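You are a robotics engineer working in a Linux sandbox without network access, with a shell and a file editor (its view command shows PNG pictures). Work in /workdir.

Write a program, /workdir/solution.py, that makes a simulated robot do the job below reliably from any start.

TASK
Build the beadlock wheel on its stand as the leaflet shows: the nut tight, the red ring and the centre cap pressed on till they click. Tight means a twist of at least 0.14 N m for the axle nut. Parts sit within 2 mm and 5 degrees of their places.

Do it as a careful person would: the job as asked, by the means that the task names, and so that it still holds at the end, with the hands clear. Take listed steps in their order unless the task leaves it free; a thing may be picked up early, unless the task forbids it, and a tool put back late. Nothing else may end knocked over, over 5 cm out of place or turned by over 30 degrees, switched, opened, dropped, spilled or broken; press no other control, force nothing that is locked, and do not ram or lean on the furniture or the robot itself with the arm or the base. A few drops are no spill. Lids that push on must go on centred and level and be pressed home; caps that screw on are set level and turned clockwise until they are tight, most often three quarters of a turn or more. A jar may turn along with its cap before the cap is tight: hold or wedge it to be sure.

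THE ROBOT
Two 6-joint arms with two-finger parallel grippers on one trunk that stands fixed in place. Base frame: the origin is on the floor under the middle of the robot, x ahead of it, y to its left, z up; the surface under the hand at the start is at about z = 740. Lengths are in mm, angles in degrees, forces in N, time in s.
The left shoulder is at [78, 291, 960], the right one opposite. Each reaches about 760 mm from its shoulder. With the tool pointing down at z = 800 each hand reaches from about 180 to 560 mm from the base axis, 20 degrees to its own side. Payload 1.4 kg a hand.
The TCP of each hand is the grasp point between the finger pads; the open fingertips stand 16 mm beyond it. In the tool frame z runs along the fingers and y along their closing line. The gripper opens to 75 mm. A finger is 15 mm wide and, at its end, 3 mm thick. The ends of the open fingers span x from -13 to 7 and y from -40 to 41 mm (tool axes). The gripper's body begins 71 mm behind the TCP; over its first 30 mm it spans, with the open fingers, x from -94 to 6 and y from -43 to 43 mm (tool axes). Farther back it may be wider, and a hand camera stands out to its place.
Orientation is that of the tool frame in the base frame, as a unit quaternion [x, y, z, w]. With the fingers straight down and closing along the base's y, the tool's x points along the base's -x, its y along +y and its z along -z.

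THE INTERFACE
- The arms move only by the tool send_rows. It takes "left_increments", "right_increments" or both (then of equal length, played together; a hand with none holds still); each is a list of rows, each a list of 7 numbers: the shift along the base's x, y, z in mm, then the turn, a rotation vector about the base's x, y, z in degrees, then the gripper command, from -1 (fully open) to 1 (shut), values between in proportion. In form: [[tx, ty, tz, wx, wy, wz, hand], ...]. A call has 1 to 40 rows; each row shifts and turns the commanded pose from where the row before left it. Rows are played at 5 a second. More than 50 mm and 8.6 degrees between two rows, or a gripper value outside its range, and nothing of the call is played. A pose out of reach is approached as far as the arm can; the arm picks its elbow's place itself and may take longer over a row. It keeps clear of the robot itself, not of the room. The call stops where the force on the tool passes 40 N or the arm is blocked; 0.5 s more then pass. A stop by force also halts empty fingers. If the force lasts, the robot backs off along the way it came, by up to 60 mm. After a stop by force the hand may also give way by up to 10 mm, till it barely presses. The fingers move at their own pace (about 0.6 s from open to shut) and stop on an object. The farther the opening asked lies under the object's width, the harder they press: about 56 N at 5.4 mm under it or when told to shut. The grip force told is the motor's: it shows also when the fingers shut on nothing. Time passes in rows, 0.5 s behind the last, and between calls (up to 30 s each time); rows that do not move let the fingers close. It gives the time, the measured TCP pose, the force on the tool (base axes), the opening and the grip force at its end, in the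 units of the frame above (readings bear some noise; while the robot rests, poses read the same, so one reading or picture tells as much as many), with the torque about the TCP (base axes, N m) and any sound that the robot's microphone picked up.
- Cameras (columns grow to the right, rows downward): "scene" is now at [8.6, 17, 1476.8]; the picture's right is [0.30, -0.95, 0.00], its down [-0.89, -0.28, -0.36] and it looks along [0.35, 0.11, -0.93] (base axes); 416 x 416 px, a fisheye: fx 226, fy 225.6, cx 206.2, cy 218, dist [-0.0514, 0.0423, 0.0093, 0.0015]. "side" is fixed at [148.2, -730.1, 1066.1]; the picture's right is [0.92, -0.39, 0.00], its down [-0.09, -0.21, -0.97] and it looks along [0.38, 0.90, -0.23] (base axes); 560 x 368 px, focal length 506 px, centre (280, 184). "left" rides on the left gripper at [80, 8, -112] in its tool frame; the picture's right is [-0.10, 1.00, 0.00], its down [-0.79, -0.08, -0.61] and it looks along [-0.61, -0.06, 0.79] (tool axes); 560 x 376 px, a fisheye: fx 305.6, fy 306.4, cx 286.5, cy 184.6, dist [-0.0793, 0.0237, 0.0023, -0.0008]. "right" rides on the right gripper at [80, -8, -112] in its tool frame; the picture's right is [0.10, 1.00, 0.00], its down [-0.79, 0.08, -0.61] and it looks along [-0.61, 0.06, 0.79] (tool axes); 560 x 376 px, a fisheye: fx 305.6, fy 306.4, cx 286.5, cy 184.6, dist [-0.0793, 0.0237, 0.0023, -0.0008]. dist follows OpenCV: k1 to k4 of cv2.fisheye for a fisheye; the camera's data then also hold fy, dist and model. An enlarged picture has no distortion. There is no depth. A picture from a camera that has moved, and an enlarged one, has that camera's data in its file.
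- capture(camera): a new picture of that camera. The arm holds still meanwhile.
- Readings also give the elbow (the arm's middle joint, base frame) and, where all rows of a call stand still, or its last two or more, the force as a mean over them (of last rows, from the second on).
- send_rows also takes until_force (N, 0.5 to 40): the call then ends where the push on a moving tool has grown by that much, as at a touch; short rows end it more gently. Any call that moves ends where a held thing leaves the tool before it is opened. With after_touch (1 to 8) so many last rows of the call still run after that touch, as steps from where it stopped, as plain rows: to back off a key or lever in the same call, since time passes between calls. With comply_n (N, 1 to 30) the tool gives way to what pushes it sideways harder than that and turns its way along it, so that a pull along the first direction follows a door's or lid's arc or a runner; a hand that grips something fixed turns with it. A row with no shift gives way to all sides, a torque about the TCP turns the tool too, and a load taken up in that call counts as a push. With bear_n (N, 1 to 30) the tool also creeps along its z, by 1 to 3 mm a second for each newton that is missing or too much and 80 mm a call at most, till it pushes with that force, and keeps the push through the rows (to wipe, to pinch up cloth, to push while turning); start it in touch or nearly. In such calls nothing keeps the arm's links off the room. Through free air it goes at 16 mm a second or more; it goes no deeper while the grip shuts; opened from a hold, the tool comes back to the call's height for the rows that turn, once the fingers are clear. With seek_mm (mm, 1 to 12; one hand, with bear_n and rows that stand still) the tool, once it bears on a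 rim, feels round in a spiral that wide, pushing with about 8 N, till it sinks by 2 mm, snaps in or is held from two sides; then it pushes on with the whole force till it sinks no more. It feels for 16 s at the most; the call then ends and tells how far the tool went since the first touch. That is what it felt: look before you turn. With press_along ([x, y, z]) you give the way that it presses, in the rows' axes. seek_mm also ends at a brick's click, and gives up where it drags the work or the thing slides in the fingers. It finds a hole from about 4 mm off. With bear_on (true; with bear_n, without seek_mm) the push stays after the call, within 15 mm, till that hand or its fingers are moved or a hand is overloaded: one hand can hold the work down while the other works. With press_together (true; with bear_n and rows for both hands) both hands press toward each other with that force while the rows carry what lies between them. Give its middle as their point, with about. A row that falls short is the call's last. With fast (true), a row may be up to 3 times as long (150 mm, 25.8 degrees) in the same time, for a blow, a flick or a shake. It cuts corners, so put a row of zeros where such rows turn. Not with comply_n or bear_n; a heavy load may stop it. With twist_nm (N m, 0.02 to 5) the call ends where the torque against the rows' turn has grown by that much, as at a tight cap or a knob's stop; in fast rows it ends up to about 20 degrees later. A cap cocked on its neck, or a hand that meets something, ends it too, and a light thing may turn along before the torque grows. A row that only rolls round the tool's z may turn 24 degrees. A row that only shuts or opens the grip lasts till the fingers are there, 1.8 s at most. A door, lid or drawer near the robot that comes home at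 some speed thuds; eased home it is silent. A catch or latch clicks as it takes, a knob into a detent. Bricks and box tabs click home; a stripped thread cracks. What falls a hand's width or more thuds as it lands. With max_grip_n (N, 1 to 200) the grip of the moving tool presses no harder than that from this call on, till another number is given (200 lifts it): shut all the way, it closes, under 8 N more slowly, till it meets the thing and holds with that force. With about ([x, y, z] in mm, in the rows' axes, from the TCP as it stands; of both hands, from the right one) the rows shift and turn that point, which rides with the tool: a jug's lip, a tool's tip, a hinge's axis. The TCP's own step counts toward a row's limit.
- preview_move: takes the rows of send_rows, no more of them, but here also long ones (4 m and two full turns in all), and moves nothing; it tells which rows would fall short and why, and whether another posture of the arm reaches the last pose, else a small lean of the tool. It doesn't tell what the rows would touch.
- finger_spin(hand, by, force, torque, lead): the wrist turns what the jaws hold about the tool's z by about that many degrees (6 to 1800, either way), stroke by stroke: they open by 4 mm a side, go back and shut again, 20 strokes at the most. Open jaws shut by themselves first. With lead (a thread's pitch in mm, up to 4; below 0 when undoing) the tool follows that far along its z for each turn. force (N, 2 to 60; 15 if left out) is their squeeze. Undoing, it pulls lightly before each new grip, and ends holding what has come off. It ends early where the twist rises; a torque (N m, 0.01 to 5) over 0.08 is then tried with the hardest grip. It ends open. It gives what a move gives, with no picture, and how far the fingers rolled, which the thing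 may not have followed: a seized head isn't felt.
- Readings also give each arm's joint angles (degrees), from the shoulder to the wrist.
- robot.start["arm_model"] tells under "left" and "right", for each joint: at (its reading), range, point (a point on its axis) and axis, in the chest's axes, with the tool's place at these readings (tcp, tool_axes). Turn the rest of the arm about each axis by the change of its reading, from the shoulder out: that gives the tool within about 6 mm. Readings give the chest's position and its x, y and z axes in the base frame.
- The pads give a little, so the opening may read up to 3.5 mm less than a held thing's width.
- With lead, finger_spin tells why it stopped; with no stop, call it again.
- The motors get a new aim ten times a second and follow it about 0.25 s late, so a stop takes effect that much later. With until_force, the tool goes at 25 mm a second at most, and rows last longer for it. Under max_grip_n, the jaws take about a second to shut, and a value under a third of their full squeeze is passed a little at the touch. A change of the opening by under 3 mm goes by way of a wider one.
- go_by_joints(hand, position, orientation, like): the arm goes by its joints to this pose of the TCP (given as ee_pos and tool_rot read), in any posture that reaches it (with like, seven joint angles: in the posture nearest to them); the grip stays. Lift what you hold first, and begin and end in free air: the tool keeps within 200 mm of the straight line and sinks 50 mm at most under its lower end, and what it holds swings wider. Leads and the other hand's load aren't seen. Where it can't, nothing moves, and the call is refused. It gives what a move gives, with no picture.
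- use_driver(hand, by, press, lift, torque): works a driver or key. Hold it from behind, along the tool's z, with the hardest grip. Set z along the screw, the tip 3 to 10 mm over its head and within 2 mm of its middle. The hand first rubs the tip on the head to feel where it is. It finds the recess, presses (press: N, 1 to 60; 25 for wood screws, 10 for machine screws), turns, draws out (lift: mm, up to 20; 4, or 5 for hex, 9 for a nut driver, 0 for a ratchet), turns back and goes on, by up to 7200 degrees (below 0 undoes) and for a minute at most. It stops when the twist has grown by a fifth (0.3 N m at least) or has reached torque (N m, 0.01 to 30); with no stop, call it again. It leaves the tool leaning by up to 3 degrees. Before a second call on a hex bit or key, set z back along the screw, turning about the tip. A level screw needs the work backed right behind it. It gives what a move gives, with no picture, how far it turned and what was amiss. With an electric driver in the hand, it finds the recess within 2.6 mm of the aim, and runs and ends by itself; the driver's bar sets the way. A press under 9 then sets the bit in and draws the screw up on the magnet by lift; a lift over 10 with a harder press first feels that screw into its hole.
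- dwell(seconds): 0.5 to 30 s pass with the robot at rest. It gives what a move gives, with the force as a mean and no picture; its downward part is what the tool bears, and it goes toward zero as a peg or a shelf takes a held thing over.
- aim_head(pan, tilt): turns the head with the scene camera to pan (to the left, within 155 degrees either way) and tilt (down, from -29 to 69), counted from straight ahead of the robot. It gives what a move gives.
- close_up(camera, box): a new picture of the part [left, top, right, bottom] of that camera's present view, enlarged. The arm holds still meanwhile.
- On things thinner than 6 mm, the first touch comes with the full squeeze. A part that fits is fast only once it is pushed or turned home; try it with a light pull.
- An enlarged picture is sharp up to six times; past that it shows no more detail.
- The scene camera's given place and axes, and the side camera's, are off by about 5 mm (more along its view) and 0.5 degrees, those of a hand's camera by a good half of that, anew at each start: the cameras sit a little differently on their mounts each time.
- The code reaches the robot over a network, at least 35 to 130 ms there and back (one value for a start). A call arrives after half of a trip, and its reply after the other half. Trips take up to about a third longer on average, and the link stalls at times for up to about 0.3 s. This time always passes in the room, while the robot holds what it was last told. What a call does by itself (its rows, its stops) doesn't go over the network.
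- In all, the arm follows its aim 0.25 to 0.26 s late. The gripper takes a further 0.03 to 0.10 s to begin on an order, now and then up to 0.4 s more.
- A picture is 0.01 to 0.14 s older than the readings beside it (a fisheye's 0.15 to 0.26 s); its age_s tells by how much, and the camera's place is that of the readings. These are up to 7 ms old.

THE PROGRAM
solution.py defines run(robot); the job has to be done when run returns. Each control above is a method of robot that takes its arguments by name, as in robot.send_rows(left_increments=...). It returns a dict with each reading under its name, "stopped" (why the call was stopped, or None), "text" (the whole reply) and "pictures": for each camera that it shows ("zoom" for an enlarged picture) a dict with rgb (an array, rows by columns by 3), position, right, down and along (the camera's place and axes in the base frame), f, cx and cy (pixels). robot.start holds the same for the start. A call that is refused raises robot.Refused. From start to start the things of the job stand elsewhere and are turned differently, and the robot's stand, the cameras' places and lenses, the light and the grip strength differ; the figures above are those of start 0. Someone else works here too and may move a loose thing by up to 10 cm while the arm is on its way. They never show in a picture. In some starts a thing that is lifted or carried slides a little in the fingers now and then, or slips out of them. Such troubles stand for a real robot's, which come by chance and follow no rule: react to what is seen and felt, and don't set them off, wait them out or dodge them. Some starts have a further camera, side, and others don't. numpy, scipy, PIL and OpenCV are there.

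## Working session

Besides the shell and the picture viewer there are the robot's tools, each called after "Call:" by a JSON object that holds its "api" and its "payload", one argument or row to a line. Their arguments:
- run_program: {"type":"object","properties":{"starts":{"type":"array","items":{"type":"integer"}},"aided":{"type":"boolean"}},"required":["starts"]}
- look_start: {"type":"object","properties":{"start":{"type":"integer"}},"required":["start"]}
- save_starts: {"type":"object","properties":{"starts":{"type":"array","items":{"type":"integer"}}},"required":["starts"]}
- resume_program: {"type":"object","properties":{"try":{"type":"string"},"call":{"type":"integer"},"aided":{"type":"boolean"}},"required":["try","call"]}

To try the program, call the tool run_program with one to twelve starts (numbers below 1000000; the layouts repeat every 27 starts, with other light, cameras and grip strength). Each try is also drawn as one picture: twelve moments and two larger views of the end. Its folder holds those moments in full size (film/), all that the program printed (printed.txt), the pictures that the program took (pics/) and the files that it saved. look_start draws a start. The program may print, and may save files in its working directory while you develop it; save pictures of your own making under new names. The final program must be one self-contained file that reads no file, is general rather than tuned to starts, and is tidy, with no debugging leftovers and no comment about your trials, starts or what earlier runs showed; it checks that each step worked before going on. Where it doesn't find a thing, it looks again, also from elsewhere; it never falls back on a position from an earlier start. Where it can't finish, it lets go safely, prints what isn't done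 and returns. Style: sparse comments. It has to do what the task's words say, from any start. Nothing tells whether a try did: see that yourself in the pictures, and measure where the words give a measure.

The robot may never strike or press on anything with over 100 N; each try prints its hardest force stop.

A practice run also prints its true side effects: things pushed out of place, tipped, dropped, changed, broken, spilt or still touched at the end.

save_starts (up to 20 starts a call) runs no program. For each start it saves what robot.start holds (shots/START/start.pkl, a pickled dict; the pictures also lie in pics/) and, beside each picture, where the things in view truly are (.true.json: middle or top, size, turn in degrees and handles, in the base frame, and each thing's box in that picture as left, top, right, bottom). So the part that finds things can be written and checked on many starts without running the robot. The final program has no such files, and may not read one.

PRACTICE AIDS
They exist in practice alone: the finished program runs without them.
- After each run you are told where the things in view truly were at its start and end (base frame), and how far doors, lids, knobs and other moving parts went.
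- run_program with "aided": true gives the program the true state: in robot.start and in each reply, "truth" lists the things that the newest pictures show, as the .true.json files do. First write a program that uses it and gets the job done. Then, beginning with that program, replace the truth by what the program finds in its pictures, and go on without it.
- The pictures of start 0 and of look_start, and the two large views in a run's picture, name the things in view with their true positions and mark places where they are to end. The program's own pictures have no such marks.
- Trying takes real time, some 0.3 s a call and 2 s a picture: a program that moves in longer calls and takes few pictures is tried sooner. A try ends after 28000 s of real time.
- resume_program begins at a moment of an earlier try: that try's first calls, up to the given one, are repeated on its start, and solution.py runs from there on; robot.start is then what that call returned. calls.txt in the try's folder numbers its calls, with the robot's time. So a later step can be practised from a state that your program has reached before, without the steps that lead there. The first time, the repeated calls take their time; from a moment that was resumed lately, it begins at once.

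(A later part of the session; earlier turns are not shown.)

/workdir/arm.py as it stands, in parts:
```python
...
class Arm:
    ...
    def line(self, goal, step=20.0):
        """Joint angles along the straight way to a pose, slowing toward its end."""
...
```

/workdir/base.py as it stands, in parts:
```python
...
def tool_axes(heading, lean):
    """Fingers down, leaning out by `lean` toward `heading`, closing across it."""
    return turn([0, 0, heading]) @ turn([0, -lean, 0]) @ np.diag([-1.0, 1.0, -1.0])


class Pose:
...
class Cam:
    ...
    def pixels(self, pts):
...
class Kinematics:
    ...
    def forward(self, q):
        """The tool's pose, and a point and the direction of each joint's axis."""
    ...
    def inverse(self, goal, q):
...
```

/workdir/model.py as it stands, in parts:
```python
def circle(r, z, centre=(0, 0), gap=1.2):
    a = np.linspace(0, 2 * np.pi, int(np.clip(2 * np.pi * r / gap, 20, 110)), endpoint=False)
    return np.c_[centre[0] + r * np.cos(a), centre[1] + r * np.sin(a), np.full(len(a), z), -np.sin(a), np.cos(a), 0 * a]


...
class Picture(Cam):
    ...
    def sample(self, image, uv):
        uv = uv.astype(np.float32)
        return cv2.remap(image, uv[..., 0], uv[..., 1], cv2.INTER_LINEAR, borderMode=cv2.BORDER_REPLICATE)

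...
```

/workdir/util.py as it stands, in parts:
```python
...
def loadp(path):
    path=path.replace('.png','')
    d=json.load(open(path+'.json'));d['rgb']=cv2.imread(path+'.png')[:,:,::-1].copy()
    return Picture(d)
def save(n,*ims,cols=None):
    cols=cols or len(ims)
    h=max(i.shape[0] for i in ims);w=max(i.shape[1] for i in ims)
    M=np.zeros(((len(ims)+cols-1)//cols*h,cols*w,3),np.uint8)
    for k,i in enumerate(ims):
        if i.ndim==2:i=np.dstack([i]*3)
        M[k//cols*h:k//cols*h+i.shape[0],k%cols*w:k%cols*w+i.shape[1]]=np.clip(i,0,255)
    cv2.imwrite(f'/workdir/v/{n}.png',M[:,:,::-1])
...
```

```bash
cd /workdir && cat model.py parts.py
```

```text
def circle(r, z, centre=(0, 0), gap=1.2):
    a = np.linspace(0, 2 * np.pi, int(np.clip(2 * np.pi * r / gap, 20, 110)), endpoint=False)
    return np.c_[centre[0] + r * np.cos(a), centre[1] + r * np.sin(a), np.full(len(a), z), -np.sin(a), np.cos(a), 0 * a]


def segment(a, b, gap=1.0):
    a, b = np.array(a, float), np.array(b, float)
    n = max(2, int(np.linalg.norm(b - a) / gap))
    t = (np.arange(n) + 0.5) / n
    return np.c_[a + np.outer(t, b - a), np.tile(unit(b - a), (n, 1))]


def hex_corners(flats, z):
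    a = np.radians(np.arange(6) * 60)
    return np.c_[flats / np.sqrt(3) * np.cos(a), flats / np.sqrt(3) * np.sin(a), np.full(6, z)]


def hexagon(flats, z, gap=0.6):
    c = hex_corners(flats, z)
    return np.vstack([segment(c[i - 1], c[i], gap) for i in range(6)])


def six_holes(pitch_r, r, z, phase):
    return np.vstack([circle(r, z, pitch_r * np.array([np.cos(a), np.sin(a)])) for a in np.radians(np.arange(6) * 60 + phase)])


class Shape:
    """A turned part: its section (r, z), the circles and walls that show as edges, and edges that turn with it."""

    def __init__(self, section, rings, walls=(), marks=None, sixfold=False, hex_above=None):
        self.section = np.array(section, float)
        self.radius, self.height = self.section.max(0)
        self.rings, self.walls, self.sixfold, self.hex_above = rings, walls, sixfold, hex_above
        self.marks = np.zeros((0, 6)) if marks is None else marks
        self.solid = np.zeros((int(self.height * 5) + 8, int(self.radius * 5) + 8), np.uint8)
        cv2.fillPoly(self.solid, [np.round((self.section + [0, 0.6]) * 5 * 16).astype(np.int32)], 1, shift=4)
        self.solid = cv2.erode(self.solid, np.ones((3, 3), np.uint8)).astype(bool)

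    def inside(self, pts):
        r, z = np.hypot(pts[..., 0], pts[..., 1]), pts[..., 2]
        if self.hex_above is not None:
            x, y = np.abs(pts[..., 0]), np.abs(pts[..., 1])
            r = np.where((z > self.hex_above) & (r > 5), np.maximum(y, 0.866 * x + 0.5 * y), r)
        i = np.clip(z * 5 + 3.5, 0, self.solid.shape[0] - 1).astype(int)
        return self.solid[i, np.minimum(r * 5 + 0.5, self.solid.shape[1] - 1).astype(int)]

    def hides(self, pose, pts, eye):
        a, e = pose.local(pts), pose.local(eye)
        d = e - a
        d /= np.linalg.norm(d, axis=1, keepdims=True)
        mid = np.array([0, 0, self.height / 2]) - a
        along = (mid * d).sum(1)
        span = self.radius ** 2 + self.height ** 2 / 4 - (mid * mid).sum(1) + along ** 2
        near = np.nonzero(span > 0)[0]
        half = np.sqrt(span[near])
        lo, hi = np.maximum(along[near] - half, 0.4), np.maximum(along[near] + half, 0.4)
        t = lo[:, None] + (hi - lo)[:, None] * np.linspace(0, 1, 70) ** 1.5
        out = np.zeros(len(a), bool)
        out[near] = self.inside(a[near, None] + t[..., None] * d[near, None]).any(1)
        return out

    def edges(self, pose, eye, marks=True):
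        out = [circle(r, z) for r, z in self.rings]
        e = pose.local(eye)
        for (r0, z0), (r1, z1) in self.walls:
            reach = r0 + (r1 - r0) / (z1 - z0) * (e[2] - z0)
            if abs(reach) < np.hypot(e[0], e[1]):
                for side in (-1, 1):
                    a = np.arctan2(e[1], e[0]) + side * np.arccos(reach / np.hypot(e[0], e[1]))
                    out.append(segment([r0 * np.cos(a), r0 * np.sin(a), z0], [r1 * np.cos(a), r1 * np.sin(a), z1], 0.8))
        out = np.vstack(out + [self.marks] * marks)
        return pose.at(out[:, :3]), out[:, 3:] @ pose.R.T


class Picture(Cam):
    """A picture with its colour gradients."""

    def __init__(self, pic):
        super().__init__(pic)
        g = cv2.GaussianBlur(np.log(self.rgb.astype(np.float32) + 12), (0, 0), 0.9)
        self.gx, self.gy = cv2.Sobel(g, -1, 1, 0, scale=1 / 8), cv2.Sobel(g, -1, 0, 1, scale=1 / 8)
        self.hand = None

    def sample(self, image, uv):
        uv = uv.astype(np.float32)
        return cv2.remap(image, uv[..., 0], uv[..., 1], cv2.INTER_LINEAR, borderMode=cv2.BORDER_REPLICATE)

    def mark_fingers(self, mount, gap):
        mask, cam = np.zeros(self.rgb.shape[:2], np.uint8), self.placed(mount)
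        for side in (-1, 1):
            corners = [[(x, side * (gap / 2 + y), z) for x in xs for y in (0, t)] for z, *xs, t in FINGER]
            for a, b in zip(corners, corners[1:]):
                cv2.fillConvexPoly(mask, cv2.convexHull(cam.pixels(a + b).round().astype(np.int32)), 1)
        self.hand = mount.inv(), gap, cv2.dilate(mask, np.ones((7, 7), np.uint8))

    def behind_fingers(self, pts, uv):
        if self.hand is None or not len(pts):
            return np.zeros(len(pts), bool)
        tool, gap, mask = self.hand
        aside = np.abs((self.pose @ tool).local(pts)[:, 1])
        return (mask[uv[:, 1].astype(int), uv[:, 0].astype(int)] > 0) & ((aside > gap / 2 - 0.6) | (gap < 12))

    def within(self, uv, margin=3):
        return ((uv > margin) & (uv < np.array(self.rgb.shape[1::-1]) - 1 - margin)).all(-1)

    def colour(self, pts):
        uv = self.pixels(pts)
        ok = self.within(uv)
        ok[ok] = ~self.behind_fingers(pts[ok], uv[ok])
        if ok.sum() < 0.3 * len(pts):
            return None
        return np.median(np.log(self.sample(self.rgb, uv[ok, None])[:, 0] + 6.0), 0)

    def visible(self, shape, pose, others=(), marks=True):
        pts, dirs = shape.edges(pose, self.p, marks)
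        uv = self.pixels(pts)
        ok = self.within(uv) & ((pts - self.p) @ self.R[:, 2] > 5)
        ok[ok] = ~self.behind_fingers(pts[ok], uv[ok])
        for body, where in [(shape, pose), *others]:
            ok[ok] = ~body.hides(where, pts[ok], self.p)
        t = self.pixels(pts[ok] + 0.05 * dirs[ok]) - uv[ok]
        t /= np.linalg.norm(t, axis=1, keepdims=True) + 1e-12
        return pts[ok], uv[ok], np.c_[-t[:, 1], t[:, 0]]

    def crossings(self, uv, normal, span):
        """The four best edges met along each normal: their offsets in pixels and their clearness."""
        s = np.arange(-span, span + 0.1, 0.5)
        at = uv[:, None] + s[:, None] * normal[:, None]
        gx, gy = self.sample(self.gx, at), self.sample(self.gy, at)
        nx, ny = normal[:, 0, None, None], normal[:, 1, None, None]
        m = np.linalg.norm(gx * nx + gy * ny, axis=2)
        aside = np.linalg.norm(gy * nx - gx * ny, axis=2)
        a, b, c = m[:, :-2], m[:, 1:-1], m[:, 2:]
        clear = np.maximum(b - 2 * aside[:, 1:-1], 0) * ((b > a) & (b >= c))
        clear = clear ** 2 / (clear ** 2 + 0.03 ** 2) * (0.7 + 0.3 * np.tanh(b / 0.15))
        offset = s[1:-1] + 0.25 * (a - c) / np.minimum(a - 2 * b + c, -1e-6) * (clear > 0)
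        top = np.argsort(-clear * (1 - 0.5 * np.abs(s[1:-1]) / span), axis=1)[:, :4]
        return np.take_along_axis(offset, top, 1), np.take_along_axis(clear, top, 1)

    def edge_maps(self):
        """Twelve maps at half size, one for each way that an edge may run."""
        if not hasattr(self, "maps"):
            xx, yy, xy = ((a * b).sum(2) for a, b in ((self.gx, self.gx), (self.gy, self.gy), (self.gx, self.gy)))
            xx, yy, xy = (cv2.GaussianBlur(v, (0, 0), 0.8) for v in (xx, yy, xy))
            power = np.hypot(xx - yy, 2 * xy)
            ang = 0.5 * np.arctan2(2 * xy, xx - yy)
            clear = power / (power + 0.03 ** 2) * (0.7 + 0.3 * np.tanh(np.sqrt(power) / 0.15))
            self.maps = []
            for k in range(12):
                m = (clear * np.exp(6 * (np.cos(2 * (ang - k * np.pi / 12)) - 1))).astype(np.float32)
                m = cv2.resize(cv2.GaussianBlur(m, (0, 0), 1.0), None, fx=0.5, fy=0.5, interpolation=cv2.INTER_AREA)
                self.maps.append(m - 0.7 * cv2.blur(m, (21, 21)))
        return self.maps

    def slides(self, uv, normal, reach, count=3):
        """The shifts in pixels, at most `reach`, that lay an outline best on the picture's edges, with their merits."""
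        n = int(min(reach / 2, 140)) + 1
        maps = [np.pad(m, n) for m in self.edge_maps()]
        total = np.zeros((2 * n + 1, 2 * n + 1), np.float32)
        ways = np.round(np.arctan2(normal[:, 1], normal[:, 0]) / np.pi * 12).astype(int) % 12
        for (u, v), k in zip(np.round((uv - 0.5) / 2).astype(int), ways):
            total += maps[k][v:v + 2 * n + 1, u:u + 2 * n + 1]
        g = np.arange(-n, n + 1)
        total[np.hypot(*np.meshgrid(g, g)) > n] = -1e9
        v, u = np.nonzero((total == cv2.dilate(total, np.ones((5, 5), np.uint8))) & (total > -1e8))
        order = np.argsort(-total[v, u])[:count]
        return [(2.0 * np.array([u[i] - n, v[i] - n]), total[v[i], u[i]] / len(uv)) for i in order]


def refine(pic, shape, pose, doubt, others=(), marks=True, prior=None, frame=np.eye(3), widths=((3, 2.2, 1.6), (1.4, 1.0, 0.8, 0.8))):
    """Fits a pose to the edges; `doubt` is the freedom in mm and degrees about `frame`. Gives the pose and a score."""
    prior = prior or pose
    middle = [0, 0, shape.height / 2]
    scale = np.maximum(np.array(doubt, float), 1e-4)
    axes = np.kron(np.eye(2), frame) * scale
    score = 0.0
    for stage in widths:
        pts, uv, normal = pic.visible(shape, pose, others, marks)
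        if len(pts) < 20:
            return pose, 0.0
        offset, clear = pic.crossings(uv, normal, 3 * stage[0])
        centre = pose.at(middle)
        move = np.stack([((pic.pixels(pts + 0.05 * e) - uv) * normal).sum(1) / 0.05 for e in np.eye(3)], 1)
        J = np.c_[move, np.radians(np.cross(pts - centre, move))] @ axes
        away = np.linalg.solve(axes, np.r_[centre - prior.at(middle), turn_of(pose.R @ prior.R.T)])
        x = np.zeros(6)
        for width in np.repeat(stage, 3):
            res = offset - (J @ x)[:, None]
            like = clear * np.exp(-0.5 * (res / width) ** 2)
            w = like / (like.sum(1, keepdims=True) + 0.25) / (width ** 2 * 6)
            x += np.linalg.solve((J.T * w.sum(1)) @ J + np.eye(6), J.T @ (w * res).sum(1) - away - x)
        step = axes @ x
        pose = pose.turned(step[3:], centre).shifted(step[:3])
        score = (clear * np.exp(-0.5 * (offset - (J @ x)[:, None]) ** 2)).max(1).mean()
    return pose, float(score)


def best_yaw(pic, shape, pose, others=(), angles=np.arange(0, 60, 3)):
    """Turns a part about its axis till its hexagon and holes lie on edges."""
    only = copy.copy(shape)
    only.rings, only.walls = [], []
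    best = (-1, pose)
    for a in angles:
        trial = pose @ Pose([0, 0, 0], turn([0, 0, a]))
        _, uv, normal = pic.visible(only, trial, others)
        if len(uv) > 10:
            offset, clear = pic.crossings(uv, normal, 5)
            best = max(best, ((clear * np.exp(-0.5 * (offset / 1.5) ** 2)).max(1).mean(), trial), key=lambda b: b[0])
    return best[1]


def find_upright(pic, shape, pose, reach, others=(), count=3):
    """Looks for an upright part within `reach` mm of a pose, at that pose's height."""
    best = (pose, 0.0)
    for first in (True, False):
        middle = pose.at([0, 0, shape.height / 2])
        px = pic.f[0] / np.linalg.norm(middle - pic.p)
        _, uv, normal = pic.visible(shape, pose, others, marks=not shape.sixfold)
        if len(uv) < 20:
            return best
        for shift, _ in pic.slides(uv, normal, reach * px, count):
            trial = pose.shifted(pic.on_plane(pic.pixels(middle) + shift, middle[2]) - middle)
            if shape.sixfold:
                trial = best_yaw(pic, shape, refine(pic, shape, trial, [5, 5, 0, 0, 0, 0], others, marks=False)[0], others)
            trial, score = refine(pic, shape, trial, [5, 5, 0, 0, 0, 10 * (len(shape.marks) > 0)], others)
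            best = max(best, (trial, score), key=lambda b: b[1])
        if np.linalg.norm(best[0].p - pose.p) < 4:
            break
        pose, reach, count = best[0], 5, 2
    return best


def upright_edges(flats, z0, z1):
    return np.vstack([segment(c, c + [0, 0, z1 - z0]) for c in hex_corners(flats, z0)])


def plate_edges(x, y, z):
    return np.vstack([segment([s * x, 6 - y, z], [s * x, y - 6, z], 2) for s in (-1, 1)]
                     + [segment([6 - x, s * y, z], [x - 6, s * y, z], 2) for s in (-1, 1)])


HUB = Shape([(3.3, 0), (11, 0), (11, 2.5), (7, 2.5), (7, 35.5), (3.3, 35.5)],
            [(11.1, 0.1), (10.8, 2.3), (3.5, 35.5)], [((11, 0), (11, 2.3))],
            np.vstack([hexagon(13.5, 35.3), hexagon(14, 2.7), upright_edges(14, 3, 35)]), sixfold=True, hex_above=2.5)
BACK = Shape([(7.5, 0), (28, 0), (28, 4), (25.6, 4), (25.6, 9), (23.9, 11), (21.9, 11), (21.9, 13.5), (20.4, 15), (7.5, 15)],
             [(28, 0.3), (28, 3.8), (25.6, 9), (23.9, 11), (21.9, 13.5), (20.4, 15)], [((28, 0), (28, 4))],
             np.vstack([hexagon(14.4, 15), six_holes(14, 3.5, 15, 30)]), sixfold=True)
TYRE = Shape([(25.8, 3), (38, 0), (49, 5), (53, 14), (53, 30), (49, 39), (38, 44), (25.8, 41)], [(25.8, 41), (25.8, 3)])
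BRASS = Shape([(22.2, 0), (25.35, 0), (25.35, 26), (22.2, 26)],
              [(25.3, 0.7), (25.3, 25.1), (22.2, 25.1), (22.2, 0.7)], [((25.35, 0.7), (25.35, 25))])
FRONT = Shape([(7.5, 0), (20.4, 0), (21.9, 1.5), (21.9, 12), (25.6, 14), (25.6, 17), (28, 17), (28, 21), (21.7, 21), (21.7, 23.9),
               (20.6, 25), (19.4, 25), (18.3, 18), (7.5, 18)],
              [(21.9, 1.5), (25.6, 14), (28, 17.3), (27.8, 20.4), (21.7, 23.9), (19.4, 25), (18.3, 18)], [((21.9, 1.5), (21.9, 11))],
              np.vstack([hexagon(14.4, 18), six_holes(14, 3.5, 18, 30)]), sixfold=True)
NUT = Shape([(3, 0), (10, 0), (10, 11.2), (9.2, 12), (6, 12), (6, 15.9), (4.9, 17), (3, 17)],
            [(9.8, 0.6), (9.6, 11.6), (6, 15.9), (3.4, 17)], [((9.9, 0.6), (9.9, 11.2)), ((6, 12), (6, 15.9))])
RING = Shape([(22.3, 0), (29, 0), (29, 6.2), (28.2, 7), (23.1, 7), (22.3, 6.2)],
             [(29, 0.8), (29, 6.2), (22.3, 6.2), (22.3, 0.8)], [((29, 0.8), (29, 6.2))])
CAP = Shape([(0, 0), (9.5, 0), (9.5, 8.7), (7.4, 11), (0, 11)], [(9.5, 0.3), (9.5, 8.7), (7.4, 11)], [((9.5, 0.3), (9.5, 8.7))])
AXLE = Shape([(0, 12), (9, 12), (9, 24.5), (3, 25), (3, 71.6), (1.7, 73), (0, 73)],
             [(9, 12.5), (8.8, 24.5), (1.8, 72.8)], [((9, 13), (9, 24.3)), ((3, 25), (3, 71.5))])
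STAND = Shape(AXLE.section, AXLE.rings, AXLE.walls, plate_edges(54.2, 61.2, 11.8))

FINGER_OUTLINE = np.array([(8.6, 6.2, -16.4), (8.3, 5.7, -13.3), (5.55, 2.8, 14.5), (5.4, 1.9, 15.8), (5.55, 0, 14.5),
                           (-3.2, 0, 15), (-6.7, 0, 13.3), (-17.7, 0, 0.8)])
FINGER = np.array([(15.5, -6, 5.5, 2.5), (13, -8, 5.6, 3), (1, -17.7, 7, 4.5), (-14, -28, 8.4, 6), (-28, -36, 9.7, 12),
                   (-42, -44, 11.5, 18), (-50, -55, 12, 22), (-71, -94, 12, 22)])  # z, x from, x to, thickness

PARTS = {"hub": HUB, "back rim half": BACK, "tyre": TYRE, "brass ring": BRASS, "front rim half": FRONT,
         "nut": NUT, "red ring": RING, "cap": CAP}
SKINS = {HUB: [(5.2, 35.5), (2, 26), (2, 15)], BACK: [(9.5, 15), (19, 15)], TYRE: [(33, 43), (44, 42)], BRASS: [(23.8, 26)],
         FRONT: [(25, 21), (9.5, 18)], NUT: [(8, 12), (7, 8)], RING: [(23.8, 7), (27.6, 7)], CAP: [(4, 11)], STAND: [(30, 12), (45, 12)]}
```

```bash
cd /workdir && cat sight.py arm.py util.py t15.py e4.py
```

```text
def has_colour(pic, shape, pose):
    own = pic.colour(pose.at(np.vstack([circle(r, z, gap=6)[:, :3] for r, z in SKINS[shape]])))
    ground = pic.colour(pose.at(circle(90 if shape is STAND else max(shape.radius + 12, 32), 0, gap=6)[:, :3]))
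    if own is None or ground is None:
        return False
    red, blue, bright = own[0] - own[1], own[2] - own[1], own.mean() - ground.mean()
    plain = abs(red) < 0.25 and abs(blue) < 0.25
    return {STAND: blue - red > 0.1 and bright < -0.1, NUT: red < -0.35 and blue > 0.3, RING: red > 0.7,
            BRASS: blue < -0.45 and 0 < red < 0.55, HUB: plain and bright > -0.7, FRONT: plain and bright > -0.6
            }.get(shape, plain and bright < -0.45)


def grid_heading(pics):
    """The way that the mat's lines run, up to quarter turns."""
    places, along = [], []
    for pic in pics:
        _, normals, uv = ridge_points(pic)
        places.append(pic.on_plane(uv, TABLE))
        along.append(np.cross(normals @ pic.R.T, UP))
    places, along = np.vstack(places), np.vstack(along)
    along /= np.linalg.norm(along, axis=1, keepdims=True)

    def order(heading):
        return np.prod([abs(np.exp(2j * np.pi / PITCH * places[np.abs(along @ e) < 0.25] @ e).sum())
                        for e in turn([0, 0, heading]).T[:2]])

    return max(np.arange(-50, 40, 0.25), key=order)


def search(pics, shape, centre, reach, taken=(), yaws=(0,)):
    """The best match for an upright part within `reach` of `centre` and off the taken places: pose and score."""
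    peaks = []
    for pic, yaw in itertools.product(pics, yaws):
        stride = 0.13 * np.linalg.norm(centre - pic.p)
        steps = np.arange(-np.round(reach / stride), np.round(reach / stride) + 1) * stride
        for dx, dy in itertools.product(steps, steps):
            pose = Pose([centre[0] + dx, centre[1] + dy, TABLE], turn([0, 0, yaw]))
            middle = pose.at([0, 0, min(shape.height / 2, 15)])
            depth = (middle - pic.p) @ pic.R[:, 2]
            if np.hypot(dx, dy) > reach + stride / 2 or depth < 60 or not pic.within(pic.pixels(middle), 12):
                continue
            _, uv, normal = pic.visible(shape, pose, marks=shape in (STAND, HUB))
            if len(uv) < 40:
                continue
            for shift, merit in pic.slides(uv, normal, 0.8 * stride * pic.f[0] / depth, 3):
                trial = pose.shifted(pic.on_plane(pic.pixels(middle) + shift, middle[2]) - middle)
                if np.linalg.norm((trial.p - centre)[:2]) < reach and all(
                        np.linalg.norm((trial.p - p)[:2]) > r + min(shape.radius, 25) - 6 for p, r in taken):
                    peaks.append((merit, pic, trial))
    best, tried = (None, 0.0), []
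    for _, pic, trial in sorted(peaks, key=lambda peak: -peak[0])[:80]:
        if any(pic is a and np.linalg.norm(b.to(trial)) < 6 for a, b in tried) or not has_colour(pic, shape, trial):
            continue
        tried.append((pic, trial))
        pose, score = find_upright(pic, shape, trial, 6, count=2)
        if score > best[1] and has_colour(pic, shape, pose):
            best = pose, score
        if len(tried) == (8 if shape is HUB else 4):
            break
    return best


class Trouble(Exception):
    pass


class Calibration:
    """Where the tool truly is at given joint readings: a Kalman filter on joint offsets, sag and a local rest."""

    DOUBT = np.r_[[2.0] * 6, 0, 0.6, 0.6, 2, 1.5, 0.8, 7, 7, 6, 0.5, 0.5, 0.5, [0.8] * 3, [0.35] * 3, [0.7] * 3, [0.16] * 3]

    def __init__(self, kin):
        self.kin, self.x, self.P = kin, np.zeros(30), np.diag(self.DOUBT ** 2)
        self.last = None

    def nearness(self, tool):
        return 0.0 if self.last is None else np.exp(-np.linalg.norm(self.last.to(tool) * [1, 1, 1, 3, 3, 3]) / 250)

    def weights(self, q):
        tool, pts, axes = self.kin.forward(q)
        return tool, (np.cross((pts[3] + tool.p) / 2 - pts, -UP) * axes).sum(1) / 300, pts, axes

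    def tool(self, q):
        told, load, _, _ = self.weights(q)
        tool = self.kin.forward(q + self.x[:6] + self.x[6:12] * load)[0]
        tool = tool.turned(self.x[15:18], np.array([400, 0, TABLE])).shifted(self.x[12:15])
        return (tool @ Pose(self.x[18:21], turn(self.x[21:24]))).plus(self.x[24:] * self.nearness(told))

    def joints(self, goal, q):
        aim = goal
        for _ in range(6):
            q = self.kin.inverse(aim.plus(self.tool(q).to(self.kin.forward(q)[0])) if aim is goal else aim, q)
            if q is None:
                return None
            miss = self.tool(q).to(goal)
            if np.abs(miss).max() < 0.04:
                break
            aim = self.kin.forward(q)[0].plus(miss)
        return q

    def slopes(self, q, point):
        tool, load, pts, axes = self.weights(q)

        def spin(ways, centres):
            return np.c_[np.radians(np.cross(ways, point - centres)), ways].T

        def slide(ways):
            return np.c_[ways, np.zeros((3, 3))].T

        eye, joints = np.eye(3), spin(axes, pts)
        return np.hstack([joints, joints * load, slide(eye), spin(eye, np.array([400, 0, TABLE])),
                          slide(tool.R.T), spin(tool.R.T, tool.p), slide(eye), spin(eye, tool.p)])

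    def come_to(self, q):
        told = self.kin.forward(q)[0]
        keep = np.r_[np.ones(24), np.full(6, 0.95 * self.nearness(told))]
        self.x, self.last = self.x * keep, told
        self.P = self.P * np.outer(keep, keep) + np.diag((1 - keep ** 2) * self.DOUBT ** 2)

    def spread(self, q, point):
        J = self.slopes(q, point)
        return J @ self.P @ J.T

    def learn(self, q, mount, seen, noise, gate=60):
        J = self.slopes(q, seen.p)
        S = J @ self.P @ J.T + noise
        gain, before = self.P @ J.T @ np.linalg.inv(S), self.x
        miss = (self.tool(q) @ mount).to(seen)
        if miss @ np.linalg.solve(S, miss) > gate:
            return False
        for _ in range(3):
            self.x = before + gain @ ((self.tool(q) @ mount).to(seen) + J @ (self.x - before))
        self.P = self.P - gain @ J @ self.P
        return True


class Arm:
    """One arm, steered in joint space so that the play that friction leaves in each joint can be made up for."""

    PLAY = np.array([[-0.35, -1.55, -0.85, -0.75, -0.6, -0.6], [0.35, 1.0, 0.7, 0.55, 0.6, 0.6]])

    def __init__(self, robot, side):
        start = robot.start
        self.robot, self.side, self.sign = robot, side, 1 if side == "left" else -1
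        self.kin = Kinematics(start["arm_model"][side], np.array(start["chest position"], float))
        self.cal = Calibration(self.kin)
        self.read(start)
        self.sent, self.aim, self.play = self.told, self.q.copy(), self.PLAY.copy()
        self.lens = Cam(start["pictures"][side])
        self.nominal = self.mount = self.told.inv() @ self.lens.pose
        self.grip, self.heard = -1.0, []

    def read(self, reply):
        s = self.side
        self.reply, self.gap = reply, reply[s + "_finger_gap"]
        self.force, self.torque = np.array(reply[s + "_contact_force"]), np.array(reply[s + "_torque"])
        self.told = Pose(reply[s + "_ee_pos"], Rot.from_quat(reply[s + "_tool_rot"]).as_matrix())
        q = np.array(reply[s + "_joint angles"], float)[[0, 1, 3, 4, 5, 6]]
        tool, pts, axes = self.kin.forward(q)
        weight = np.repeat([1 / 0.12, 1 / 0.08], 3)
        J = np.c_[np.radians(np.cross(axes, tool.p - pts)), axes].T * weight[:, None]
        self.q = q + np.linalg.solve(J.T @ J + np.eye(6) / 0.05 ** 2, J.T @ (tool.to(self.told) * weight))

    @property
    def tool(self):
        return self.cal.tool(self.q)

    def joints(self, goal, q=None):
        q = self.cal.joints(goal, self.q if q is None else q)
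        if q is None:
            raise Trouble("a pose is out of the %s arm's reach" % self.side)
        return q

    def send(self, aims, hold=1, **options):
        """Plays joint aims as rows. Gives why they ended early, if they did."""
        rows, pose = [], self.sent
        for aim in aims:
            step = pose.to(self.kin.forward(aim)[0])
            n = int(np.ceil(max(np.linalg.norm(step[:3]) / 48, np.linalg.norm(step[3:]) / 8.4, 1)))
            rows += [[*map(float, step / n), self.grip]] * n
            pose = pose.plus(step)
        rows += [[0.0] * 6 + [self.grip]] * hold
        for i in range(0, len(rows), 40):
            self.read(self.robot.send_rows(**{self.side + "_increments": rows[i:i + 40]}, **options))
            self.heard += [str(v) for k, v in self.reply.items() if "sound" in k]
            why = self.reply["stopped"] or next((k for k in self.reply if "reach" in k), None)
            if why:
                self.resync()
                return why
        self.sent, self.aim = pose, aims[-1] if len(aims) else self.aim
        return None

    def resync(self):
        self.sent, self.aim = self.told, self.q.copy()

    def lead(self, q, before, aim, least=0.03):
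        """The aim that brings each joint from `before` to q against its friction."""
        way = q - before
        rest = np.clip(aim, q + 0.8 * self.play[0], q + 0.8 * self.play[1])
        return np.where(np.abs(way) < least, rest, q + np.where(way > 0, self.play[1], self.play[0]))

    def follow(self, path, hold=1, **options):
        aims, before, aim = [], self.q, self.aim
        for q in path:
            aim = self.lead(q, before, aim)
            aims.append(aim)
            before = q
        return self.send(aims, hold, **options)

    def line(self, goal, step=20.0):
        """Joint angles along the straight way to a pose, slowing toward its end."""
        start, q, path = self.tool, self.q, []
        way = start.to(goal)
        n = int(np.ceil(1.3 * max(np.linalg.norm(way[:3]) / step, np.linalg.norm(way[3:]) / 6, 0.5)))
        for t in np.arange(1, n + 1) / n:
            q = self.joints(start.plus(way * (t + 0.3 * np.sin(np.pi * t) * t)), q)
            path.append(q)
        return path

    def move(self, goal, step=20.0, hold=1, **options):
        return self.follow(self.line(goal, step), hold, **options)

    def swing(self, q_end, hold=1):
        """Goes by the joints, never lower than the straight way."""
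        a, b = self.kin.forward(self.q)[0], self.kin.forward(q_end)[0]
        n = int(np.ceil(1.3 * max(np.linalg.norm(b.p - a.p) / 35, np.abs(q_end - self.q).max() / 6, 1)))
        path = []
        for t in np.arange(1, n + 1) / n:
            t += 0.3 * np.sin(np.pi * t) * t
            q = self.q + t * (q_end - self.q)
            pose = self.kin.forward(q)[0]
            sag = a.p[2] + t * (b.p[2] - a.p[2]) - pose.p[2]
            raised = self.kin.inverse(pose.shifted(UP * sag), q) if sag > 1 else q
            path.append(q if raised is None else raised)
        return self.follow(path, hold)

    def settle(self, goal, within=0.4, tries=7):
        """Creeps up to a pose in free air and learns the joints' play on the way."""
        for _ in range(tries):
            miss = self.tool.to(goal)
            if np.linalg.norm(miss[:3]) < within and np.linalg.norm(miss[3:]) < within + 0.2:
                break
            q, before = self.joints(goal), self.q
            if self.send([self.lead(q, before, self.aim)]):
                break
            for j in np.nonzero(np.abs(q - before) >= 0.03)[0]:
                side = int(q[j] > before[j])
                change = np.clip(self.aim[j] - self.q[j] - self.play[side, j], -0.6, 0.6)
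                self.play[side, j] += change
                self.play[1 - side, j] += 0.4 * change
        return self.tool.to(goal)

    def open_to(self, gap, **options):
        self.grip = float(np.clip(1 - gap / 37.6, -1, 1))
        self.send([], 1, **options)
import json,glob,pickle,sys,time
for _f in ('base.py','grid.py','model.py','parts.py','sight.py','arm.py'): exec(open('/workdir/'+_f).read())
np.set_printoptions(suppress=True,precision=2,linewidth=170)
def loadp(path):
    path=path.replace('.png','')
    d=json.load(open(path+'.json'));d['rgb']=cv2.imread(path+'.png')[:,:,::-1].copy()
    return Picture(d)
def save(n,*ims,cols=None):
    cols=cols or len(ims)
    h=max(i.shape[0] for i in ims);w=max(i.shape[1] for i in ims)
    M=np.zeros(((len(ims)+cols-1)//cols*h,cols*w,3),np.uint8)
    for k,i in enumerate(ims):
        if i.ndim==2:i=np.dstack([i]*3)
        M[k//cols*h:k//cols*h+i.shape[0],k%cols*w:k%cols*w+i.shape[1]]=np.clip(i,0,255)
    cv2.imwrite(f'/workdir/v/{n}.png',M[:,:,::-1])
def overlay(pic,items,size=560,gamma=0.6,half=None,others=(),centre=None,label=''):
    uv=np.vstack([pic.visible(s,p,others)[1] for s,p in items])
    c=(uv.max(0)+uv.min(0))/2 if centre is None else centre;h=half or (uv.max(0)-uv.min(0)).max()/2+12
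    k=size/(2*h);M=np.array([[k,0,size/2-k*c[0]],[0,k,size/2-k*c[1]]])
    im=cv2.warpAffine(pic.rgb,M,(size,size),flags=cv2.INTER_CUBIC)
    im=(255*(im/255.)**gamma).astype(np.uint8)
    for q in uv@M[:,:2].T+M[:,2]: cv2.circle(im,(int(q[0]*16),int(q[1]*16)),10,(0,255,0),-1,cv2.LINE_AA,4)
    cv2.putText(im,label,(3,12),0,.42,(255,0,255),1)
    return im
from lay2 import truth
NAMES={'HUB':'hexagon hub','BACK':'back rim half','TYRE':'crawler tyre','BRASS':'brass weight ring','FRONT':'front rim half','NUT':'axle nut','RING':'beadlock ring','CAP':'centre cap','STAND':'wheel stand'}
def tpose(s,n):
    t=truth(s)[NAMES[n]];return Pose([*t['centre'][:2],740],turn([0,0,t['yaw']+(90 if n=='STAND' else 0)]))
from util import *
S=[int(a) for a in sys.argv[1:]];H=pickle.load(open('H.pkl','rb'))
for s in S:
    pics=[loadp(f) for f in sorted(glob.glob(f'runs/008_start{s}/pics/*_zoom.png'))]
    raw=loadp(sorted(glob.glob(f'runs/008_start{s}/pics/*_scene.png'))[-1]);t=time.time()
    x,y=np.mgrid[120:800:10,-800:800:10];P=np.stack([x,y,0*x+740],-1)
    c=np.log(raw.sample(raw.rgb,raw.pixels(P))+20.0);b=cv2.GaussianBlur(np.exp(8*(c[...,2]-c[...,0])),(0,0),8,borderType=cv2.BORDER_CONSTANT)
    centre=P.reshape(-1,3)[b.argmax()].astype(float)
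    near=sorted(pics,key=lambda p:np.linalg.norm(p.pixels(centre)-208))
    h=grid_heading(near[:2])
    st,sc=search(near[:3],STAND,centre,200,yaws=(h,h+90))
    o=f"{s} mat {(centre-tpose(s,'STAND').p)[:2]} h {h} stand {np.linalg.norm(st.p-H[s]-tpose(s,'STAND').p):.0f}/{sc:.2f} {st.yaw:.1f}|"
    taken=[(st.p,55)]
    for n in ('TYRE','FRONT','BACK','BRASS','RING','NUT','CAP','HUB'):
        sh=globals()[n];p,sc=search(pics,sh,st.p,350,taken)
        if p is None: o+=f' {n} none';continue
        taken.append((p.p,sh.radius));o+=f" {n[:2]} {np.linalg.norm(p.p-H[s]-tpose(s,n).p):.0f}/{sc:.2f}"
    print(o,round(time.time()-t),flush=True)

def run(robot):
    np.set_printoptions(suppress=True,precision=2,linewidth=170)
    A=[Arm(robot,'left'),Arm(robot,'right')]
    for a in A:
        q=a.joints(Pose([215,340*a.sign,990],tool_axes(14*a.sign,0)))
        print(q,a.swing(q),a.q)
    r=robot.aim_head(pan=10,tilt=58)
    cam=Cam(robot.capture(camera='scene')['pictures']['scene'])
    for x in (300,600):
        for y in (-290,-40,210,480):
            u,v=cam.pixels([x,y,750])
            robot.close_up(camera='scene',box=[int(u-50),int(v-50),int(u+50),int(v+50)])
```

```bash
cd /workdir && cat lay2.py t10.py mont.py; ls runs shots/0 shots/0/pics; cat runs/008_start0/calls.txt | head -5
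```

```text
import json,pickle,glob,numpy as np
np.set_printoptions(suppress=True)
def truth(s):
    T={}
    for f in glob.glob(f'shots/{s%27}/pics/*.true.json'):
        for t in json.load(open(f))['things']: T[t['name']]=t
    return T
if __name__=='__main__':
  for s in range(27):
    T=truth(s)
    st=T['wheel stand'];a=np.radians(st['yaw']+90);R=np.array([[np.cos(a),np.sin(a)],[-np.sin(a),np.cos(a)]])
    o=f"{s:2d} "
    for n in ['hexagon hub','back rim half','crawler tyre','brass weight ring','front rim half','axle nut','beadlock ring','centre cap','wheel leaflet','printed bumper','door lever']:
        if n in T:
            v=R@(np.array(T[n]['centre'][:2])-st['centre'][:2]); o+=f"{n[:4]}({v[0]:.0f},{v[1]:.0f}) "
            if n=='wheel leaflet': o+=f"{T[n]['yaw']-st['yaw']:.0f} "
    print(o)
    print('     L',[int(np.hypot(T[n]['centre'][0]-60,T[n]['centre'][1]-300)) for n in ['wheel stand','hexagon hub','back rim half','crawler tyre','brass weight ring','front rim half','axle nut','beadlock ring','centre cap']],'R',[int(np.hypot(T[n]['centre'][0]-60,T[n]['centre'][1]+300)) for n in ['wheel stand','hexagon hub','back rim half','crawler tyre','brass weight ring','front rim half','axle nut','beadlock ring','centre cap']])
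from util import *
import pickle
FO=np.array([(8.14,6.17,-14.4),(7.83,5.69,-11.28),(5.05,2.81,16.49),(4.92,1.93,17.84),(5.06,0.05,16.43),(-3.68,0,16.98),(-7.18,0,15.3),(-18.21,0,2.77)])
def fingers(gap,FO):
    out=[]
    for s in (-1,1):
        c=(FO+[0,gap/2,0])*[1,s,1]
        out+=[segment(a,b,0.5) for a,b in zip(c[:-1],c[1:])]
    return Shape([(0,0),(1,0),(1,1)],[],marks=np.vstack(out))
def fit(pic,gap,M,FO):
    pic=pic.placed(M.p,M.R);sh=fingers(gap,FO);pose=Pose([0,0,0]);best=(pose,0)
    _,uv,n=pic.visible(sh,pose)
    for s in pic.slides(uv,n,9*pic.f[0]/150):
        t=pose.shifted(M.R@np.r_[s*150/pic.f[0],0])
        best=max(best,refine(pic,sh,t,[4,4,4,.2,.2,.2],widths=((5,4,3),(3,2.2,1.6),(1.4,1,.8,.8))),key=lambda b:b[1])
    return best,pic,sh
out=[];ims=[]
for s in range(27):
    st=pickle.load(open(f'shots/{s}/start.pkl','rb'))
    for side in('left','right'):
        T=Pose(st[side+'_ee_pos'],Rot.from_quat(st[side+'_tool_rot']).as_matrix());c=Picture(st['pictures'][side])
        M=T.inv()@Pose(c.p,c.R)
        (p,sc),pic,sh=fit(c,st[side+'_finger_gap'],M,FO)
        out.append([*p.p,sc])
        if s<3: ims.append(overlay(pic,[(sh,p)],400))
out=np.array(out);print(out[:12].T)
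for k in(0,1):
  o=out[k::2];o=o[o[:,3]>.4];print(len(o),o.mean(0),o.std(0))
st=pickle.load(open('shots/2/start.pkl','rb'))
T=Pose(st['right_ee_pos'],Rot.from_quat(st['right_tool_rot']).as_matrix());c0=Cam(st['pictures']['right']);M=T.inv()@Pose(c0.p,c0.R)
for f,g in (('204',75),('213',75),('217',22.9)):
    (p,sc),pic,sh=fit(loadp(f'runs/006_start2/pics/{f}_zoom'),g,M,FO);print(p.p,sc);ims.append(overlay(pic,[(sh,p)],400))
save('a',*ims,cols=3)
import sys,cv2,numpy as np
def mont(files,out,cols=3,scale=1.0):
    ims=[cv2.imread(f) for f in files]
    ims=[cv2.resize(i,None,fx=scale,fy=scale,interpolation=cv2.INTER_AREA if scale<1 else cv2.INTER_CUBIC) for i in ims]
    h=max(i.shape[0] for i in ims);w=max(i.shape[1] for i in ims)
    rows=(len(ims)+cols-1)//cols
    M=np.zeros((rows*h,cols*w,3),np.uint8)
    for k,i in enumerate(ims):
        M[k//cols*h:k//cols*h+i.shape[0],k%cols*w:k%cols*w+i.shape[1]]=i
        cv2.putText(M,'/'.join(files[k].split('/')[-3:]).replace('pics/',''),(k%cols*w+3,k//cols*h+12),0,0.4,(0,255,255),1)
    cv2.imwrite(out,M)
if __name__=='__main__':
    mont(sys.argv[4:],sys.argv[1],int(sys.argv[2]),float(sys.argv[3]))
runs:
003_start2
004_start2
005_start2
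006_start2
007_start2
007_start24
008_start0
008_start1
008_start10
008_start11
008_start17
008_start18
008_start2
008_start22
008_start23
008_start26
008_start5
008_start8

shots/0:
pics
start.pkl

shots/0/pics:
000_left.json
000_left.png
000_left.true.json
000_right.json
000_right.png
000_right.true.json
000_scene.json
000_scene.png
000_scene.true.json
000_side.json
000_side.png
000_side.true.json
1 2.9 s send_rows
2 5.7 s send_rows
3 6.9 s aim_head
4 7.0 s capture
5 7.1 s close_up
```

View /workdir/start0/pics/000_scene.png

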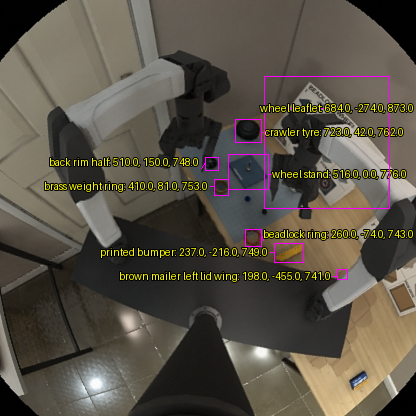

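View /workdir/start0/pics/000_side.png

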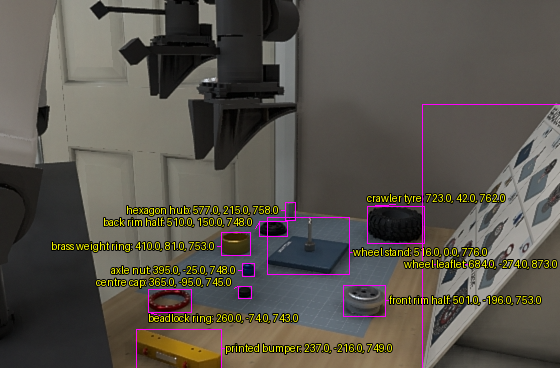

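```bash
cd /workdir && cat e3.py | head -60; grep -n "grid_pose" t*.py | head; python3 lay2.py | cut -c1-200 | awk 'NR%2==1'
```

```text
def run(robot):
    import json
    st=robot.start
    A=[Arm(robot,'left'),Arm(robot,'right')]
    log=[]
    for a,p,h,lean in((A[0],[465,165,860],-18,20),(A[1],[380,-250,830],10,0)):
        a.K=Kinematics(st['arm_model'][a.side],st['chest position'])
        a.move(p,tool_axes(h,lean))
        a.q0=a.K.inverse(a.cp,a.cR,a.q)
    rng=np.random.default_rng(0)
    x=np.zeros(6)
    seq=[np.array([1,1,1,1,1,1.])*v for v in [.5,1,1.25,1.5,1.6,1.7,1.8,2,1,.6,.3,0,-.2,-.4,-.6,-.7,-.8,-1.5,-1.5,1.5]]
    for k in range(30):
        x=np.clip(x+rng.normal(0,1,6),-2.5,2.5);seq.append(x)
    for k,x in enumerate(seq):
        kw={}
        for a in A:
            p,R,_,_=a.K.forward(a.q0+x)
            n=2
            kw[a.side+'_increments']=[[*map(float,(p-a.cp)/n),*map(float,turn_of(R@a.cR.T)/n),-1]]*n+[[0]*6+[-1]]*(k%2)
            a.cp,a.cR=p,R
        r=robot.send_rows(**kw)
        row=[x.tolist()]
        for a in A:
            a.read(r);row.append((a.K.inverse(a.p,a.R,a.q)-a.q0).tolist());row.append(np.r_[a.F,a.T].tolist())
        log.append(row)
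    json.dump(log,open('log.json','w'))
t12.py:5:    pic=loadp(d['f']);g=grid_pose([pic],Pose(d['p'],d['R']),mat)
t13.py:6:        pic=loadp(d['f']);g=grid_pose([pic],Pose(d['p'],d['R']),mat);V.setdefault(d['n'],[]).append(pic.placed(g[0]))
t2.py:10:        r=grid_pose(cams,c.p,c.R,0,np.array([430,165]),740.3)
t3.py:6:    p,R,i=grid_pose([c],c.p+dp,turn(dr)@c.R,0,np.array([440,165]),740.3,4)
t4.py:5:    p,R,i=grid_pose([c],c.p+dp,turn(dr)@c.R,0,np.array([440,165]),740.3,4)
t5.py:11:    r=grid_pose([c],c.p,turn([-1,.3,2.6])@c.R,0,np.array([440,170]),740.3,6)
t6.py:7:    p,R,i=grid_pose([c],c.p+(-6.5,1,-1),turn((-1.1,0.4,2.6))@c.R,0,np.array([440,170]),740.3,4)
 0 hexa(-109,195) back(-110,102) craw(117,176) bras(-132,-18) fron(128,-149) axle(-68,-103) bead(-129,-233) cent(-40,-174) whee(313,-75) 1 prin(-45,-350) 
 1 hexa(-91,45) back(-96,184) craw(74,182) bras(-154,-92) fron(-6,-148) axle(116,3) bead(99,-175) cent(-79,-140) whee(309,-88) 7 prin(-45,-350) door(-326,407) 
 2 hexa(-115,3) back(-145,164) craw(7,146) bras(-84,-268) fron(2,-133) axle(-100,-93) bead(118,-63) cent(-153,-97) whee(275,-55) 0 prin(-45,-350) door(-326,407) 
 3 hexa(-152,-86) back(70,-132) craw(46,177) bras(-3,-138) fron(-106,150) axle(-143,-136) bead(-107,-230) cent(-109,7) prin(-45,-350) door(-326,407) 
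 4 hexa(-124,23) back(-138,202) craw(117,163) bras(-115,105) fron(16,-153) axle(-66,-260) bead(119,-64) cent(-150,-119) whee(291,-52) -1 prin(-45,-350) door(-326,407) 
 5 hexa(-174,105) back(-130,190) craw(25,161) bras(-116,-75) fron(50,-124) axle(-28,-150) bead(-75,-228) cent(105,52) prin(-46,-350) 
 6 hexa(104,-67) back(-156,198) craw(94,169) bras(-114,110) fron(54,-158) axle(-22,-128) bead(-100,-146) cent(110,-1) whee(303,-57) -4 prin(-45,-349) 
 7 hexa(85,-79) back(-134,-120) craw(82,150) bras(-133,10) fron(-75,-250) axle(-53,177) bead(139,10) cent(57,-216) whee(323,5) -3 prin(-45,-349) 
 8 hexa(-102,-235) back(-115,135) craw(72,161) bras(-141,-30) fron(-35,-109) axle(122,54) bead(67,-197) cent(-119,-181) prin(-45,-351) door(-326,407) 
 9 hexa(109,68) back(127,-102) craw(78,174) bras(-135,94) fron(103,-193) axle(119,-6) bead(-33,-153) cent(-117,35) whee(293,-120) -3 prin(-45,-349) door(-327,407) 
10 hexa(-190,-19) back(-185,189) craw(-50,179) bras(-109,41) fron(-91,-281) axle(91,152) bead(-11,-142) cent(104,-114) prin(-45,-350) door(-326,407) 
11 hexa(-54,-257) back(129,16) craw(112,173) bras(-93,197) fron(-148,-71) axle(-110,107) bead(71,-163) cent(8,158) whee(300,-79) -1 prin(-45,-350) door(-326,407) 
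12 hexa(-116,98) back(-54,173) craw(71,165) bras(-130,24) fron(-122,-97) axle(9,-262) bead(-66,-200) cent(91,-86) prin(-45,-350) door(-327,407) 
13 hexa(-71,-213) back(-93,187) craw(110,180) bras(116,51) fron(99,-124) axle(-110,117) bead(-122,-62) cent(-173,35) whee(308,-96) 4 prin(-45,-350) door(-326,407) 
14 hexa(-78,97) back(-126,-85) craw(41,164) bras(-145,63) fron(71,-141) axle(-109,-18) bead(-8,-234) cent(-158,155) whee(275,2) -9 prin(-45,-350) door(-326,407) 
15 hexa(-99,218) back(-129,47) craw(53,175) bras(-176,-43) fron(75,-163) axle(-47,-118) bead(-98,-187) cent(-88,159) whee(303,-51) -4 prin(-45,-350) door(-326,407) 
16 hexa(-134,-106) back(-151,199) craw(23,162) bras(-128,101) fron(45,-140) axle(-60,-100) bead(-35,-257) cent(-95,42) whee(274,-113) -3 prin(-45,-349) door(-327,407) 
17 hexa(113,233) back(-159,164) craw(39,140) bras(-153,20) fron(32,-135) axle(-115,-136) bead(-62,-262) cent(-83,-190) prin(-45,-350) 
18 hexa(-68,105) back(-156,185) craw(49,161) bras(-88,-138) fron(-176,43) axle(-138,-206) bead(16,-266) cent(22,-138) prin(-46,-350) door(-327,407) 
19 hexa(-39,176) back(-27,-165) craw(76,172) bras(-69,-264) fron(-167,-48) axle(98,-25) bead(127,-217) cent(-121,107) whee(301,7) -1 prin(-45,-349) door(-327,407) 
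20 hexa(-167,171) back(-86,115) craw(38,140) bras(-132,33) fron(54,-142) axle(100,-52) bead(-62,-148) cent(-178,-126) whee(260,-26) -10 prin(-45,-350) door(-326,407) 
21 hexa(-130,-4) back(-103,122) craw(27,158) bras(-110,-66) fron(-11,-163) axle(-180,-83) bead(-161,-158) cent(104,-233) whee(304,-38) 4 prin(-45,-349) door(-327,407) 
22 hexa(145,70) back(-6,141) craw(129,173) bras(134,-18) fron(53,-251) axle(38,-177) bead(-120,-19) cent(-128,-189) whee(318,-52) -1 prin(-45,-349) 
23 hexa(-174,-211) back(-41,147) craw(84,175) bras(-91,-132) fron(-144,69) axle(147,55) bead(37,-115) cent(127,-132) whee(283,21) -2 prin(-45,-349) 
24 hexa(120,5) back(-122,33) craw(75,185) bras(-156,-74) fron(82,-133) axle(137,75) bead(89,-240) cent(-52,-150) whee(296,-16) -8 prin(-45,-350) door(-326,407) 
25 hexa(-49,238) back(114,45) craw(-28,142) bras(-49,-226) fron(104,-173) axle(91,150) bead(-141,-69) cent(-62,-103) whee(283,-35) -1 prin(-45,-349) door(-326,408) 
26 hexa(126,-71) back(129,62) craw(-22,161) bras(-133,17) fron(57,-161) axle(-109,-64) bead(-49,-152) cent(-30,-290) whee(313,-0) 10 prin(-45,-349) 
```

```bash
cd /workdir && cat > t17.py <<'EOF'
from util import *
for run in ('007_start2','007_start24'):
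    s=int(run.split('start')[1])
    log=json.load(open(f'runs/{run}/log.json'));st=pickle.load(open(f'shots/{s}/start.pkl','rb'))
    for k,(side,p,h,lean) in enumerate((('left',[465,165,860],-18,20),('right',[380,-250,830],10,0))):
        K=Kinematics(st['arm_model'][side],np.array(st['chest position']));q0=K.inverse(Pose(p,tool_axes(h,lean)),K.q0)
        E=[];T=[]
        for row in log[1::2]:
            x=np.array(row[0]);q=np.array(row[1+2*k]);w=np.array(row[2+2*k])
            tool,pts,ax=K.forward(q0+q);J=np.c_[np.cross(ax,tool.p-pts)/1000,ax]
            T.append(J@w);E.append(x-q)
        E=np.array(E);T=np.array(T)
        o=[np.polyfit(E[:,j],T[:,j],1) for j in range(6)]
        print(run,side,'Nm/rad',np.degrees([a[0] for a in o]),'off',np.array([a[1] for a in o]),'res',np.array([np.std(T[:,j]-np.polyval(o[j],E[:,j])) for j in range(6)]))
print(K.pts,K.axes,K.tcp,K.lim)
d=json.load(open('runs/006_start2/pics/204_zoom.json'));print(d)
EOF
python3 t17.py
```

```text
007_start2 left Nm/rad [-27.25 -27.46 -54.66  -3.63   0.57  -4.5 ] off [ 0.05  0.22  0.15  0.21 -0.    0.  ] res [0.15 0.43 0.42 0.44 0.09 0.03]
007_start2 right Nm/rad [-21.79 -17.02 -50.81  18.28  -3.27  -2.5 ] off [0.05 0.06 0.12 0.22 0.   0.01] res [0.16 0.45 0.45 0.42 0.1  0.04]
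007_start24 left Nm/rad [-24.58 -20.45 -53.26  -1.33   2.29  -3.99] off [ 0.05  0.04  0.11  0.18 -0.01  0.  ] res [0.16 0.5  0.55 0.5  0.08 0.03]
007_start24 right Nm/rad [-20.82 -18.4  -55.01   5.58   4.29  -5.58] off [ 0.08  0.03 -0.02  0.12 -0.02  0.  ] res [0.13 0.42 0.38 0.39 0.08 0.03]
[[  60.1 -300.1  919.3]
 [  74.6 -286.4  960.2]
 [ 125.6 -238.3 1214.7]
 [ 307.6  -66.5 1245.8]
 [ 336.7  -39.2 1172. ]
 [ 307.9  -65.9 1136.5]] [[ 0.    0.    1.  ]
 [-0.69  0.73  0.  ]
 [-0.69  0.73  0.  ]
 [-0.69  0.73  0.  ]
 [-0.73 -0.69 -0.01]
 [-0.    0.01 -1.  ]] [ 263.5  -64.8 1005.6] [[-148.  173.]
 [ -88.  118.]
 [  16.  175.]
 [ -88.   88.]
 [   2.  178.]
 [-118.  118.]]
{'position': [325.8, -126.6, 1015.1], 'right': [-0.4383, 0.8988, 0.0129], 'down': [0.7075, 0.3361, 0.6217], 'along': [0.5544, 0.2815, -0.7832], 'f': 547.4, 'cx': 283.6, 'cy': 308.9, 'age_s': 0.177}
```

```bash
cd /workdir && cat > t18.py <<'EOF'
from util import *
ims=[]
for s in (0,18):
  raw=loadp(sorted(glob.glob(f'runs/008_start{s}/pics/*_scene.png'))[-1])
  for z in (890,740):
    x,y=np.mgrid[850:-100:-2.5,700:-700:-2.5];P=np.stack([x,y,0*x+z],-1)
    im=(255*(raw.sample(raw.rgb,raw.pixels(P))/255.)**.6).astype(np.uint8)
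    for X in range(0,850,100): cv2.line(im,(0,int((850-X)/2.5)),(8,int((850-X)/2.5)),(255,0,0));cv2.putText(im,str(X),(9,int((850-X)/2.5)),0,.35,(255,0,0))
    if z==890:
      for X in range(0,300,100):
        for Y in range(-400,401,100): cv2.circle(im,(int((700-Y)/2.5),int((850-X)/2.5)),1,(255,255,0),-1)
    ims.append(im)
save('a',*ims,cols=2)
EOF
python3 t18.py
```

```text
(no output)
```

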